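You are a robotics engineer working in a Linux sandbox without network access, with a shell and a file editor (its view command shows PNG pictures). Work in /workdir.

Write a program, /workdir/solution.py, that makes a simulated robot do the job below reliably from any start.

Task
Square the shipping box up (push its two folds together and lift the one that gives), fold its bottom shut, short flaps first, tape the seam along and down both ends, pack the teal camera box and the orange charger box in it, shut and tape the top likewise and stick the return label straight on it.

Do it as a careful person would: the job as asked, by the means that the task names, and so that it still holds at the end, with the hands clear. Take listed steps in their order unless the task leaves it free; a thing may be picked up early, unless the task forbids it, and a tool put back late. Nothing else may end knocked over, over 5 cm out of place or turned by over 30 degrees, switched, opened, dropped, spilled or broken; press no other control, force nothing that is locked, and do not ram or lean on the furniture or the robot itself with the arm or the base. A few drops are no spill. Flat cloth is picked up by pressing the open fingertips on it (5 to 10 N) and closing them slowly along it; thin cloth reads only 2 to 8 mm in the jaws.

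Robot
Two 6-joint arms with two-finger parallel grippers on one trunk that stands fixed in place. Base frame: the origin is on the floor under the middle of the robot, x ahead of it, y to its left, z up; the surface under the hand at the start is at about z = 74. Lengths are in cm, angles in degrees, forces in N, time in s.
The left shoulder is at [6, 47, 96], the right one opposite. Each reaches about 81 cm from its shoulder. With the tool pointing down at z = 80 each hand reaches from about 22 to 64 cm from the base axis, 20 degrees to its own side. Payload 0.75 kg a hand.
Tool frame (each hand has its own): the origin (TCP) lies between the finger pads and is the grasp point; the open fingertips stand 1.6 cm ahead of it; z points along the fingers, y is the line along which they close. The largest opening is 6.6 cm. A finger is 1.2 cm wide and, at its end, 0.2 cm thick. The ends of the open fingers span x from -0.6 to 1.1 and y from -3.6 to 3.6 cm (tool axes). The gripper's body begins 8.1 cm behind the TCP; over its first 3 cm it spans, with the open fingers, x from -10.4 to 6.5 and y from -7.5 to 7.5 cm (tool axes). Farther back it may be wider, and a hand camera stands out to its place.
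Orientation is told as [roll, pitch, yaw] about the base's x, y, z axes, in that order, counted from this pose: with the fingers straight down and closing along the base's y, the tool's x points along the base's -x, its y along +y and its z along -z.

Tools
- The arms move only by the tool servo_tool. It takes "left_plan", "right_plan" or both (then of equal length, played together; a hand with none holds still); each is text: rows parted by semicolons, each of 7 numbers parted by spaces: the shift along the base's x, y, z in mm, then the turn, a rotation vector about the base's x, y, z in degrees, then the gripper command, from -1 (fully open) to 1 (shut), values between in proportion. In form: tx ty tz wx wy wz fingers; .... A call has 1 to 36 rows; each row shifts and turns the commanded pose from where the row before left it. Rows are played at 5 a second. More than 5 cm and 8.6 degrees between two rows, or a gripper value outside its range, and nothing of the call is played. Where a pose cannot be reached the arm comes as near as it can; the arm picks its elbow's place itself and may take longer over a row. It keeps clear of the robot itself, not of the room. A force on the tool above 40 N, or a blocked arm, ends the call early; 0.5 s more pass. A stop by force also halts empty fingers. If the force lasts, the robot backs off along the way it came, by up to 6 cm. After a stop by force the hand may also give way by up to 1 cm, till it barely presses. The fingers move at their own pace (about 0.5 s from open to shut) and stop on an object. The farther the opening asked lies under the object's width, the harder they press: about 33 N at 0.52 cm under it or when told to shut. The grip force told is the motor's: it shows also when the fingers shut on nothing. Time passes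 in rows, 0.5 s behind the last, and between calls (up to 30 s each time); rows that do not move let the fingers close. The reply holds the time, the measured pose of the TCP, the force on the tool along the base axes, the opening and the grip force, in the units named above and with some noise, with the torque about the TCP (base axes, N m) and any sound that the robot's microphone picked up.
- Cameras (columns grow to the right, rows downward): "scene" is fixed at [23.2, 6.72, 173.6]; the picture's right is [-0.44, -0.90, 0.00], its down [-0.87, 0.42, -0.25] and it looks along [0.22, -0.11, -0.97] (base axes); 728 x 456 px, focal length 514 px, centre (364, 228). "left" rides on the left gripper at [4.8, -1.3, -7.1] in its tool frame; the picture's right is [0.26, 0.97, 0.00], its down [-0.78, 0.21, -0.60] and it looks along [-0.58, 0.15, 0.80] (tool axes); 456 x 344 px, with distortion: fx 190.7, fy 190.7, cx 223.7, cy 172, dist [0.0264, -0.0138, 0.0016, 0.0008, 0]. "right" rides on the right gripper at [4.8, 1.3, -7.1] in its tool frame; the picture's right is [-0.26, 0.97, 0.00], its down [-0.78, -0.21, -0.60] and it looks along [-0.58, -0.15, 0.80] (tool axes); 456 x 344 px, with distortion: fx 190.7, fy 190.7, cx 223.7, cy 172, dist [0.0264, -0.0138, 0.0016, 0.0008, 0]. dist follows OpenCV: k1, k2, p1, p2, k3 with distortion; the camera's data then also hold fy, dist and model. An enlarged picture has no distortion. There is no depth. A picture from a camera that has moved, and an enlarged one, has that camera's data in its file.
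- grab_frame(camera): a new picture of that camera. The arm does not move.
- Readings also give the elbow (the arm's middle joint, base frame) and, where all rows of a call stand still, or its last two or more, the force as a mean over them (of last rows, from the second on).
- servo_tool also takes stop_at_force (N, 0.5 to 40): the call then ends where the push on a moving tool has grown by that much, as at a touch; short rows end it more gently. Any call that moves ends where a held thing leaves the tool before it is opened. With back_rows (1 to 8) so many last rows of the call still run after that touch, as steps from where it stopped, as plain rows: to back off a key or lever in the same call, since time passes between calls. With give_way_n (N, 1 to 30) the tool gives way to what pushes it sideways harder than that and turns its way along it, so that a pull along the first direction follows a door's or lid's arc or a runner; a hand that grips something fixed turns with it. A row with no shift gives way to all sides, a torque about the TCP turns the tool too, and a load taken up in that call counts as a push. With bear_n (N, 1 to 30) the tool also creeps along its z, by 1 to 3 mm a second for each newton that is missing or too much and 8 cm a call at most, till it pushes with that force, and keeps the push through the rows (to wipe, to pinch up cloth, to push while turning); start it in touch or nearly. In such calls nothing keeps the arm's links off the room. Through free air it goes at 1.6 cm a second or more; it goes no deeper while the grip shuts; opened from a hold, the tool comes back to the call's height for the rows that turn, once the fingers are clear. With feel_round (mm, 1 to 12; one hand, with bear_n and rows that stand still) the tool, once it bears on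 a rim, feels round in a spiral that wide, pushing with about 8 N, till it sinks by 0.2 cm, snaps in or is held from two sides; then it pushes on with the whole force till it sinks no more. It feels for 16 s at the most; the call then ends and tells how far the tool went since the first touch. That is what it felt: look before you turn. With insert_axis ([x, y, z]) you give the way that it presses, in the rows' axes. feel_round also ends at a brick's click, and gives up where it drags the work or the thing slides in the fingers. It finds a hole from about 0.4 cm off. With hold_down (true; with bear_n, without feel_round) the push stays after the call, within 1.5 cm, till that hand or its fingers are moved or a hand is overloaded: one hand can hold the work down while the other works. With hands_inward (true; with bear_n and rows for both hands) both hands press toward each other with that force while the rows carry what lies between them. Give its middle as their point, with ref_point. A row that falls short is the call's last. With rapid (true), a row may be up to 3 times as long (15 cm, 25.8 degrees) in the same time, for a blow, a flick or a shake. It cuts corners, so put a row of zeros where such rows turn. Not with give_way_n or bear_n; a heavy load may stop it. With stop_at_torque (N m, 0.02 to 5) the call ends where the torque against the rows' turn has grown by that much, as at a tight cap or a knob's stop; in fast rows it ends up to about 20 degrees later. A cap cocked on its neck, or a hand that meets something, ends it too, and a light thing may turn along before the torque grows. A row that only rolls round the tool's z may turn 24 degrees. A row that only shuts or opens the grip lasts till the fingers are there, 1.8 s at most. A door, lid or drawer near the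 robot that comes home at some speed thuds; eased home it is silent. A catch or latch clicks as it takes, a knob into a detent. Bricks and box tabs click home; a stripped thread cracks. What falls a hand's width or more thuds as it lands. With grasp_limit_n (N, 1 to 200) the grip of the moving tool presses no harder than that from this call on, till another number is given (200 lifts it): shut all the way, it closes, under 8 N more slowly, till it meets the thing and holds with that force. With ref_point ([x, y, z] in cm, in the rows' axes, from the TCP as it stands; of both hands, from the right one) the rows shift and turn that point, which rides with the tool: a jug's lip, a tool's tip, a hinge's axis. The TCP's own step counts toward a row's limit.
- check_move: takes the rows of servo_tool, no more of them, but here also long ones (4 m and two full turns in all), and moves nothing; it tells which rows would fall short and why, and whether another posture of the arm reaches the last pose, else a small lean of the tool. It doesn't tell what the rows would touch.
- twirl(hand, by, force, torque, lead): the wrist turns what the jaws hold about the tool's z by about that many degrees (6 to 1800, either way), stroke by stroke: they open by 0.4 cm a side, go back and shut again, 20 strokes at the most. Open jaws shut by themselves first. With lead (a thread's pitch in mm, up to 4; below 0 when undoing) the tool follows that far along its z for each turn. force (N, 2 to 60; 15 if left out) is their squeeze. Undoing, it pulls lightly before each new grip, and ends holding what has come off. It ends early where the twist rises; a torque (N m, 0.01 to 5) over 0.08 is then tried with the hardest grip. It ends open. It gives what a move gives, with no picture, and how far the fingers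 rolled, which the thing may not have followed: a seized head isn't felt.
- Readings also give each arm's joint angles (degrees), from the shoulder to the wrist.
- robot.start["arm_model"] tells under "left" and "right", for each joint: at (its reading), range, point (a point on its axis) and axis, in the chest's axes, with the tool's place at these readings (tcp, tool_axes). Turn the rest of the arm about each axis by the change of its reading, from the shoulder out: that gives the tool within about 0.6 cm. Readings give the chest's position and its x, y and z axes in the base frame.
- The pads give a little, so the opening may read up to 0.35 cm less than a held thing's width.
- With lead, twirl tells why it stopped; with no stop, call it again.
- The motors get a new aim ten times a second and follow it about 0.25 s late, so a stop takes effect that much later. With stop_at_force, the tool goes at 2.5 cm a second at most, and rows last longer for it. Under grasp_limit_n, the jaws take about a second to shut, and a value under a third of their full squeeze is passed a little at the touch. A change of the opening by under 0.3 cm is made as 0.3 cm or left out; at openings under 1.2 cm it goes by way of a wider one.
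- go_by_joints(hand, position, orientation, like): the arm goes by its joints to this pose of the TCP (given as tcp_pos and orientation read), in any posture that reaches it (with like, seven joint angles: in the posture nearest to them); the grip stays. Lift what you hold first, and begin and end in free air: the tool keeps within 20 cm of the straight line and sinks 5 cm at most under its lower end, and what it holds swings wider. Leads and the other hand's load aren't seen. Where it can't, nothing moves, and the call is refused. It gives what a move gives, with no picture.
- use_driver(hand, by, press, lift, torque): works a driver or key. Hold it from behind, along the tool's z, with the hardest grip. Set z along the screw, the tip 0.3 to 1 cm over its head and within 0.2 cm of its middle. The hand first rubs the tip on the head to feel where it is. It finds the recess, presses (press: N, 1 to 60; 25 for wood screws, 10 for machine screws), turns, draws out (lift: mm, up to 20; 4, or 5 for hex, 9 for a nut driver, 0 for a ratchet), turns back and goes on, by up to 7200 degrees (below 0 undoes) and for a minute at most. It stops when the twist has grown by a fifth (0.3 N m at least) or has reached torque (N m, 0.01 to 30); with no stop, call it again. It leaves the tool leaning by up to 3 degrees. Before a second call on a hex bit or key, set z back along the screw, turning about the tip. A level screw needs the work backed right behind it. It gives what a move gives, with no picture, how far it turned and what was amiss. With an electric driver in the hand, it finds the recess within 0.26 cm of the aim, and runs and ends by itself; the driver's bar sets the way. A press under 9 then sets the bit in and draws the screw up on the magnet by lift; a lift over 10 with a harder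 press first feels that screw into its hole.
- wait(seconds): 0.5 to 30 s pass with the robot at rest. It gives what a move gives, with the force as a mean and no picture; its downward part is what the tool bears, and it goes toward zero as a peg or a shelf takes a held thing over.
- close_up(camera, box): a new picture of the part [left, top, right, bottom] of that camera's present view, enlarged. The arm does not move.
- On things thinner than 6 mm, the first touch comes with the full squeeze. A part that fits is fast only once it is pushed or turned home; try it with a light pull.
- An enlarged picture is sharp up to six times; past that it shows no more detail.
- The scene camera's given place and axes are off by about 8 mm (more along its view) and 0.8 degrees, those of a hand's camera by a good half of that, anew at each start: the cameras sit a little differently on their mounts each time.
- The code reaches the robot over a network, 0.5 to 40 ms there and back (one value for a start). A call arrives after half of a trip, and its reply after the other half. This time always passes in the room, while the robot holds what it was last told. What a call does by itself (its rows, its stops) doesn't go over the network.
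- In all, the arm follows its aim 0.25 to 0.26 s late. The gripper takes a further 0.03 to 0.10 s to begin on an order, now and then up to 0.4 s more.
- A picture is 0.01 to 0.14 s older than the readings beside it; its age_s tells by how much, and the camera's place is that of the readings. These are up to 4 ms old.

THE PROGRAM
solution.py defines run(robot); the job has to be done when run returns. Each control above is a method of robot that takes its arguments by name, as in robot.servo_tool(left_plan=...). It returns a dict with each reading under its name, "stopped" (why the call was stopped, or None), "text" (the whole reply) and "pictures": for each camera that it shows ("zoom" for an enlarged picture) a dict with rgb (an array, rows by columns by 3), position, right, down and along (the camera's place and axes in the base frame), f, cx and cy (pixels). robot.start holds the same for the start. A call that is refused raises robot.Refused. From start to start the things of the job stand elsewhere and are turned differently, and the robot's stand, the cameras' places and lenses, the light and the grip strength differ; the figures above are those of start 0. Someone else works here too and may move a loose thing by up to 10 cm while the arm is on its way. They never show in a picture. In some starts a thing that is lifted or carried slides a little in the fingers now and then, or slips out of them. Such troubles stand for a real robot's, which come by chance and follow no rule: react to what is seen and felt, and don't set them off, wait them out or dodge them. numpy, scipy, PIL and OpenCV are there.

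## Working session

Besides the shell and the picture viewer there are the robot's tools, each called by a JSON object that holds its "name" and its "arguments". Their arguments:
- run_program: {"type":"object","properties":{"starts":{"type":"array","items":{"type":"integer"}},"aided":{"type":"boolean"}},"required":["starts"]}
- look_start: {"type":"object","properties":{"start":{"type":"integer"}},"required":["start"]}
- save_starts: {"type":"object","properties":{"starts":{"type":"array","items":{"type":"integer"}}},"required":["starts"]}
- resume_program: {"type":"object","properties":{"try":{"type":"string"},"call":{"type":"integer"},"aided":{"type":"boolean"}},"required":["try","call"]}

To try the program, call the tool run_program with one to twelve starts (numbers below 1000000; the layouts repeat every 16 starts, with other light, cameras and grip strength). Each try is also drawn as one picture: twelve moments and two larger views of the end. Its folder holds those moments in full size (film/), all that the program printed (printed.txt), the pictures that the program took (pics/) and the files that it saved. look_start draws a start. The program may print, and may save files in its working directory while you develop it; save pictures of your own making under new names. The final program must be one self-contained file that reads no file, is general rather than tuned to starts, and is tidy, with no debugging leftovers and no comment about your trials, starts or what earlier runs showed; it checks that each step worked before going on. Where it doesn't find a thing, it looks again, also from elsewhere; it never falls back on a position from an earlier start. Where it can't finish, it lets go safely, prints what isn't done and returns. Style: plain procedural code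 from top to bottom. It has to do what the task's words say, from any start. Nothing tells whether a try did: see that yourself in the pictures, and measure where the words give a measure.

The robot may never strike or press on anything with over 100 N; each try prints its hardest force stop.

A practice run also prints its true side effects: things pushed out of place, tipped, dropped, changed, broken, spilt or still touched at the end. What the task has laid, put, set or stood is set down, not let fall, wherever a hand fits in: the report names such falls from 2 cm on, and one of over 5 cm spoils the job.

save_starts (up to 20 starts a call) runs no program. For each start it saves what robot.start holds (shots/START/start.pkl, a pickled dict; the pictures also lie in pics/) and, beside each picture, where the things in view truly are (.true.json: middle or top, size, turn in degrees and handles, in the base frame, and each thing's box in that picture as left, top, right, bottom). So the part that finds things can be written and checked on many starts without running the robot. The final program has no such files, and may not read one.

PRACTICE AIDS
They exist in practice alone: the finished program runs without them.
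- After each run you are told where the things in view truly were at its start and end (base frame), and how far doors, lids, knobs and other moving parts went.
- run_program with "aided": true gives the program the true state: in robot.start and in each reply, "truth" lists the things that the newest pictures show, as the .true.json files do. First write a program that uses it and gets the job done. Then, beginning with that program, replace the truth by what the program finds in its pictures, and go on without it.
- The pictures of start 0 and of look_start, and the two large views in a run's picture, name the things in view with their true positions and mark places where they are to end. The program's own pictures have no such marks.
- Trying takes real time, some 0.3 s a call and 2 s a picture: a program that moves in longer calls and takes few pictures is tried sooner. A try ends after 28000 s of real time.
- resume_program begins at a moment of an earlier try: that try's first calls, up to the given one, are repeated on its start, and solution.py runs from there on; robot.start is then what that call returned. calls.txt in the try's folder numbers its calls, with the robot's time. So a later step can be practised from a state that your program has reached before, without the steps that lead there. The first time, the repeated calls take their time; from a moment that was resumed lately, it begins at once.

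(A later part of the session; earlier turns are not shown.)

```bash
cd /workdir; ls; wc -l dev/*.py solution.py; cat dev/core.py
```

```text
build.py
crop
d
dev
dry.py
l
m
mont.py
pics
runs
s
shots
solution.py
start0
t
     2 dev/all.py
   374 dev/core.py
   104 dev/dbg.py
    17 dev/e1.py
    15 dev/e10.py
    26 dev/e11.py
    18 dev/e12.py
    35 dev/e13.py
    10 dev/e14.py
    50 dev/e15.py
    17 dev/e16.py
    11 dev/e17.py
    20 dev/e18.py
     9 dev/e19.py
    15 dev/e2.py
     6 dev/e20.py
     4 dev/e21.py
    16 dev/e22.py
     4 dev/e23.py
     4 dev/e24.py
    17 dev/e25.py
    39 dev/e26.py
     7 dev/e27.py
     5 dev/e28.py
    18 dev/e29.py
    24 dev/e3.py
     8 dev/e30.py
    17 dev/e31.py
    10 dev/e32.py
    12 dev/e33.py
     5 dev/e34.py
    13 dev/e35.py
     9 dev/e36.py
    11 dev/e37.py
    13 dev/e38.py
    18 dev/e39.py
    15 dev/e4.py
    22 dev/e40.py
    14 dev/e41.py
    14 dev/e42.py
    19 dev/e43.py
    11 dev/e44.py
    20 dev/e45.py
    12 dev/e46.py
    20 dev/e47.py
    11 dev/e48.py
    18 dev/e5.py
    17 dev/e6.py
    19 dev/e7.py
    21 dev/e8.py
    19 dev/e9.py
   185 dev/fit.py
    18 dev/gunlib.py
   210 dev/job.py
   187 dev/lib0.py
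     2 dev/once.py
    15 dev/ov.py
   183 dev/see.py
   584 dev/steps.py
   467 dev/steps_old.py
    38 dev/stub.py
     9 dev/sub.py
    82 dev/t_ba.py
    23 dev/t_ba2.py
    17 dev/t_ba3.py
    73 dev/t_cal.py
    19 dev/t_cal2.py
    21 dev/t_cal3.py
    15 dev/t_cov.py
    39 dev/t_design.py
    31 dev/t_design2.py
    12 dev/t_e.py
    18 dev/t_edge.py
    20 dev/t_fit.py
     8 dev/t_fk.py
    10 dev/t_flat.py
    33 dev/t_gun.py
    30 dev/t_gun2.py
    19 dev/t_gun3.py
    22 dev/t_gun4.py
    18 dev/t_gun5.py
    23 dev/t_gun6.py
    32 dev/t_gunfit.py
    22 dev/t_lay.py
    11 dev/t_pl.py
    28 dev/t_reach.py
    10 dev/t_roll.py
    11 dev/t_stiff.py
    18 dev/t_things.py
    12 dev/t_tilt.py
    13 dev/t_top.py
    15 dev/t_v1.py
    12 dev/t_v2.py
     6 dev/t_v3.py
     9 dev/t_v4.py
     8 dev/t_v5.py
    13 dev/t_z.py
    33 dev/truecam.py
   185 dev/vision.py
    24 dev/vt.py
  1842 solution.py
  5970 total
import math

import cv2
import numpy as np
from scipy import ndimage, optimize
from scipy.spatial.transform import Rotation

HANDS = ('left', 'right')
SIDE = {'left': 1, 'right': -1}
X, Y, Z = np.eye(3)
DOWN = np.diag([-1., 1., -1.])
FREE = np.zeros(3)
EMPTY = (0., FREE, FREE)                    # a hand's load: its weight, its middle and the point that it pushes with
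OPEN, SHUT = -1., 1.
TIP = 1.6                                   # fingertips ahead of the TCP
UPPER, FORE, WRIST, CRANK = 30.585, 30., 20., 11.23
LOWEST = np.array([-175, -104, 2, -175, -105, -175.])
HIGHEST = np.array([175, 70, 178, 175, 126, 175.])
HOME = np.array([15., -19., 102.])                   # shoulder and elbow angles of an arm held high at its side
INWARD = np.array([48., -24., 100.])                 # and of one held high toward the middle
FRICTION = np.array([.2, .48, .48, .2, .24, .2])     # degrees that a moving joint trails its aim
SAG = np.array([0, .02, .012, .02, .02, 0])          # degrees per cm of lever under gravity
GIVE = np.array([.5, .27, .21, .7, .45, 5.]) / 100     # degrees that a joint yields per N cm
S = {}                                      # what the program knows at the moment


class Amiss(Exception):
    """A step has not done what it should."""


# ---------------------------------------------------------------- geometry

def sin(a):
    return np.sin(np.radians(a))


def cos(a):
    return np.cos(np.radians(a))


def unit(v):
    return np.array(v, float) / np.linalg.norm(v)


def wrap(a, period=360.):
    return (a + period / 2) % period - period / 2


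def heading(a):
    return np.array([cos(a), sin(a), 0.])


def bearing(v):
    return math.degrees(math.atan2(v[1], v[0]))


def turn(axis, degrees):
    x, y, z = unit(axis)
    k = np.array([[0, -z, y], [z, 0, -x], [-y, x, 0]])
    return np.eye(3) + sin(degrees) * k + (1 - cos(degrees)) * k @ k


def turn_between(a, b):
    return Rotation.from_matrix(b @ a.T).as_rotvec(degrees=True)


def tool(z, x=None, y=None):
    """Tool axes with the fingers along z, and the tool's x or y as near as can be to the one given."""
    z = unit(z)
    if x is None:
        x = np.cross(y, z)
    x = unit(x - z * (np.array(x) @ z))
    return np.column_stack([x, np.cross(z, x), z])


def at_tip(point, axes):
    return np.array(point, float) - TIP * axes[:, 2]


def gap(width):
    return 1 - 2 * width / 6.6


# ---------------------------------------------------------------- arms

def chain(hand, q):
    """Joint points, joint axes, TCP and tool axes at these joint angles."""
    s = SIDE[hand]
    shoulder = S['shoulder'][hand]
    m = turn(Z, -s * q[0])
    axes = [-s * Z, m[:, 1], m[:, 1]]
    elbow = shoulder + UPPER * m @ [sin(q[1] + CRANK), 0, cos(q[1] + CRANK)]
    m = m @ turn(Y, q[1] + q[2])
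    axes.append(-s * m[:, 2])
    wrist = elbow + FORE * m[:, 2]
    m = m @ turn(Z, -s * q[3])
    axes.append(m[:, 1])
    m = m @ turn(Y, q[4])
    axes.append(-s * m[:, 2])
    m = m @ turn(Z, -s * q[5])
    return np.array([shoulder, shoulder, elbow, wrist, wrist, wrist]), np.array(axes), wrist + WRIST * m[:, 2], m


def solve(hand, pos, axes, near=None):
    """Joint angles for a pose: the posture nearest to near, else both postures; None where it is out of reach."""
    s = SIDE[hand]
    d = pos - WRIST * axes[:, 2] - S['shoulder'][hand]
    reach = np.linalg.norm(d)
    if not 5 < reach < UPPER + FORE - .1:
        return None
    slope = math.degrees(math.acos(d[2] / reach))
    q1 = slope - CRANK - math.degrees(math.acos((UPPER ** 2 + reach ** 2 - FORE ** 2) / (2 * UPPER * reach)))
    q2 = slope - q1 + math.degrees(math.acos((FORE ** 2 + reach ** 2 - UPPER ** 2) / (2 * FORE * reach)))
    m = (turn(Z, bearing(d)) @ turn(Y, q1 + q2)).T @ axes
    q3, q4, q5 = -s * bearing(m[:, 2]), math.degrees(math.acos(np.clip(m[2, 2], -1, 1))), -s * bearing([-m[2, 0], m[2, 1]])
    both = np.array([[-s * bearing(d), q1, q2, q3, q4, q5], [-s * bearing(d), q1, q2, wrap(q3 + 180), -q4, wrap(q5 + 180)]])
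    if near is None:
        return both
    both = near + wrap(both - near)
    return both[np.abs(both - near).sum(1).argmin()]


def slack(q):
    """How many degrees the joints stay from their ends."""
    return -99. if q is None else min((q - LOWEST).min(), (HIGHEST - q).min(), q[2] - 27)


def between(a, b, part):
    return a[0] + (b[0] - a[0]) * part, Rotation.from_rotvec(turn_between(a[1], b[1]) * part, degrees=True).as_matrix() @ a[1]


def trace(hand, poses, q):
    """The least slack of the joints on the way through these poses, beginning in posture q."""
    least = slack(q)
    for a, b in zip(poses, poses[1:]):
        count = 1 + int(max(np.linalg.norm(b[0] - a[0]) / 3, np.linalg.norm(turn_between(a[1], b[1])) / 8))
        for k in range(count):
            q, last = solve(hand, *between(a, b, (k + 1) / count), q), q
            if q is None:
                return -99.
            least = min(least, slack(q), 45 - np.abs(q - last).max())
    return least


def posture(hand, poses):
    """The posture at the first of these poses from which the arm gets through them best, and its slack."""
    both = solve(hand, *poses[0][:2])
    if both is None:
        return None, -99.
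    slacks = [trace(hand, poses, q) for q in both]
    best = np.argmax([min(least, 12) - .01 * np.abs(q - S['joints'][hand]).sum() for q, least in zip(both, slacks)])
    return both[best], slacks[best]


def leaning(hand, tip, axes, spare=3):
    """These tool axes, leant toward the shoulder as far as it takes to bring the fingertips to tip."""
    about = np.cross(tip - S['shoulder'][hand], Z)
    for angle in range(0, 70, 2):
        leant = turn(about, angle) @ axes
        if posture(hand, [(at_tip(tip, leant), leant)])[1] > spare:
            return leant
    return axes


def joints(hand):
    return np.delete(np.array(S['now'][hand + '_joint angles'], float), 2) + S['offset'][hand]


def pose(hand):
    """The TCP and the tool axes, put right by what is known of the joints' zero points."""
    q = joints(hand)
    (pos, axes), true, read = reading(hand), chain(hand, q)[2:], chain(hand, q - S['offset'][hand])[2:]
    return pos + true[0] - read[0], true[1] @ read[1].T @ axes


def call(name, **arguments):
    reply = getattr(S['robot'], name)(**arguments)
    if 'left_tcp_pos' in reply:
        S['now'] = reply
        S['heard'] += str(reply.get('heard') or '')
    return reply


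def aim_for(hand, pos, axes, push):
    """The command that brings a soft arm to this pose and makes it push there with this force."""
    last = S['joints'][hand]
    q = solve(hand, pos, axes, last)
    if q is None:
        return pos, axes
    points, joint_axes, tcp, m = chain(hand, q)
    weight, middle, nose = S['load'][hand]
    own, load, levers = (np.cross(joint_axes, tcp + m @ at - points) for at in (FREE, middle, nose))
    change = q - last + .3 * GIVE * (levers @ (push - S['push'][hand]))
    S['joints'][hand], S['push'][hand] = q, push
    S['lead'][hand] = np.clip(S['lead'][hand] + 3 * change, -FRICTION, FRICTION)
    return chain(hand, q - S['offset'][hand] + S['lead'][hand] + SAG * own[:, 2] + GIVE * (levers @ push + weight * load[:, 2]))[2:]


def resync(hand):
    """After a stop the commanded pose is the one that is read."""
    S['aim'][hand], S['goal'][hand], S['joints'][hand] = reading(hand), pose(hand), joints(hand)
    S['lead'][hand], S['push'][hand] = np.zeros(6), FREE


def row_to(hand, pos, axes, grip, push):
    aim = aim_for(hand, pos, axes, push)
    shift, twist = aim[0] - S['aim'][hand][0], turn_between(S['aim'][hand][1], aim[1])
    part = min(1., 4.95 / max(np.linalg.norm(shift), 1e-9), 8.5 / max(np.linalg.norm(twist), 1e-9))
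    S['aim'][hand] = (S['aim'][hand][0] + part * shift,
                      Rotation.from_rotvec(part * twist, degrees=True).as_matrix() @ S['aim'][hand][1])
    S['goal'][hand], S['grip'][hand] = (pos, axes), grip
    return ' '.join('%.3f' % v for v in (*(10 * part * shift), *(part * twist), grip))


def move(step=3.5, twist=7., left=None, right=None, **options):
    """Take one hand or both through lists of (TCP, axes, grip, push); what is None or left out stays as it is."""
    ways = {hand: way for hand, way in zip(HANDS, (left, right)) if way}
    last = {hand: (*S['goal'][hand], S['grip'][hand], S['push'][hand]) for hand in ways}
    rows = []
    for i in range(max(len(way) for way in ways.values())):
        ends, count = {}, 1
        for hand, way in ways.items():
            given = (*way[min(i, len(way) - 1)], None, None, None)
            ends[hand] = [old if new is None else new for old, new in zip(last[hand], given)]
            count = max(count, np.linalg.norm(ends[hand][0] - last[hand][0]) / step,
                        np.linalg.norm(turn_between(last[hand][1], ends[hand][1])) / twist,
                        np.linalg.norm(ends[hand][3] - last[hand][3]) / 4)
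        count = math.ceil(count - 1e-6)
        for k in range(1, count + 1):
            rows.append({hand: (*between(last[hand], end, k / count), end[2], last[hand][3] + (end[3] - last[hand][3]) * k / count)
                         for hand, end in ends.items()})
        last = ends
    for first in range(0, len(rows), 36):
        reply = call('servo_tool', **{hand + '_plan': ';'.join(row_to(hand, *row[hand]) for row in rows[first:first + 36])
                                      for hand in ways}, **options)
        if reply['stopped'] or 'out of reach' in reply['text']:
            for hand in ways:
                resync(hand)
            if reply['stopped']:
                raise Amiss(reply['stopped'])
            break


def go(hand, pos=None, axes=None, grip=None, push=None, **options):
    move(**{hand: [(pos, axes, grip, push)]}, **options)


def shift(hand, by, **options):
    go(hand, S['goal'][hand][0] + by, **options)


def set_grip(hand, grip, rows=3, **options):
    move(**{hand: [(None, None, grip)] * rows}, **options)


def force(hand):
    return np.array(S['now'][hand + '_contact_force'], float)


def touch(hand, way=-Z, reach=4., step=.25):
    """Feel along this way in short steps till the hand is held up; gives the TCP there."""
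    behind, borne = [], []
    for _ in range(int(reach / step)):
        shift(hand, step * way)
        behind.append((S['goal'][hand][0] - pose(hand)[0]) @ way)
        borne.append(-force(hand) @ way)
        if borne[-1] > 20 or (behind[-1] - min(behind) > .25 and borne[-1] > max(min(borne) + 4, 10)):
            shift(hand, -way * behind[-1])
            return S['goal'][hand][0]
    raise Amiss('the hand met nothing')


def by_joints(hand, q):
    """Send the arm to these joint angles; tells whether it went."""
    like = q - S['offset'][hand]
    pos, axes = chain(hand, like)[2:]
    try:
        call('go_by_joints', hand=hand, position=pos.tolist(), like=np.insert(like, 2, 0).tolist(),
             orientation=Rotation.from_matrix(axes @ DOWN).as_euler('xyz', degrees=True).tolist())
    except S['robot'].Refused:
        return False
    resync(hand)
    S['aim'][hand] = pos, axes
    return True


def swing(hand, q):
    """At the high place, turn the wrist to these angles; a flip is made by the joints, with the wrist nearly straight."""
    twist, bend, roll = S['joints'][hand][3:]
    if bend * q[4] < 0 or abs(twist - q[3]) > 100:
        zero = S['offset'][hand][4]
        glide(**{hand: np.append(HOME, (twist, zero + math.copysign(15, bend), roll))})
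        any(by_joints(hand, np.append(HOME, (q[3], zero + math.copysign(bent, q[4]), q[5]))) for bent in (12, 6, 20))
    glide(**{hand: np.append(HOME, q[3:])})


def begin(robot):
    start = robot.start
    S.update(robot=robot, now=start, heard='', held=None, aim={}, goal={}, joints={}, lead={}, push={}, grip=dict.fromkeys(HANDS, OPEN))
    S['first'] = {name: value for name, value in start.items() if name.startswith(HANDS)}
    S['shoulder'] = {hand: np.array(start['chest position']) + start['arm_model'][hand]['point'][1] for hand in HANDS}
    S['offset'] = dict.fromkeys(HANDS, np.zeros(6))
    S['load'] = dict.fromkeys(HANDS, EMPTY)
    S['cameras'] = start['pictures']
    S['mount'] = dict.fromkeys(S['cameras'], np.zeros(6))
    for hand in HANDS:
        resync(hand)


def glide(**targets):
    """Take the arms to these joint angles, each joint turning evenly."""
    count = max(math.ceil(np.abs(q - S['joints'][hand]).max() / 12) for hand, q in targets.items())
    ways = {hand: [chain(hand, S['joints'][hand] + (q - S['joints'][hand]) * (k + 1) / count)[2:] for k in range(count)]
            for hand, q in targets.items() if np.abs(q - S['joints'][hand]).max() > 1}
    if ways:
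        move(**ways, step=4.5, twist=8)


def parked(hand):
    return np.abs(S['joints'][hand][:3] - HOME).max() < 2


def park(*hands):
    glide(**{hand: np.append(HOME, S['joints'][hand][3:]) for hand in hands})


def ready(**ways):
    """By way of the high place at their sides, bring hands to the first of these poses, in the posture that suits the rest."""
    postures = {hand: posture(hand, way)[0] for hand, way in ways.items()}
    if any(q is None for q in postures.values()):
        raise Amiss('it is out of reach')
    park(*ways)
    for hand, q in postures.items():
        swing(hand, q)
    glide(**postures)
    trim(*ways)


def reading(hand, reply=None):
    """The TCP and the tool axes as they are read."""
    reply = reply or S['now']
    return (np.array(reply[hand + '_tcp_pos'], float),
            Rotation.from_euler('xyz', reply[hand + '_orientation'], degrees=True).as_matrix() @ DOWN)


def pinch(hand, least, most, what):
    """Shut the fingers, and see that they hold something between so thin and so thick."""
    if S['grip'][hand] != SHUT:
        set_grip(hand, SHUT, 5)
    if not least < S['now'][hand + '_width'] < most:
        raise Amiss('the fingers missed ' + what)


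def let_go():
    """Set down what is held, draw both hands back and up from the work, and park them."""
    for hand in HANDS:
        if not parked(hand):
            if S['held'] == hand and S['now'][hand + '_width'] > 1:
                go(hand, push=FREE)
                touch(hand, reach=30, step=.7)
            pos, axes = pose(hand)
            width = S['now'][hand + '_width']
            back = pos - 5 * axes[:, 2] + 2 * Z
            move(**{hand: [(pos, axes, gap(min(width + 1.5, 6.6)) if width > .1 else None, FREE)] * 3 + [(back,), (back + 6 * Z,)]}, step=1.5)
    S['held'], S['load'] = None, dict.fromkeys(HANDS, EMPTY)
    park(*HANDS)


def trim(*hands):
    """Let the hands come to rest in free air, and take what they are off their goals for a drift of the commanded pose."""
    call('wait', seconds=.5)
    for hand in hands:
        (pos, axes), goal, aim = pose(hand), S['goal'][hand], S['aim'][hand]
        S['aim'][hand] = aim[0] + pos - goal[0], axes @ goal[1].T @ aim[1]
```

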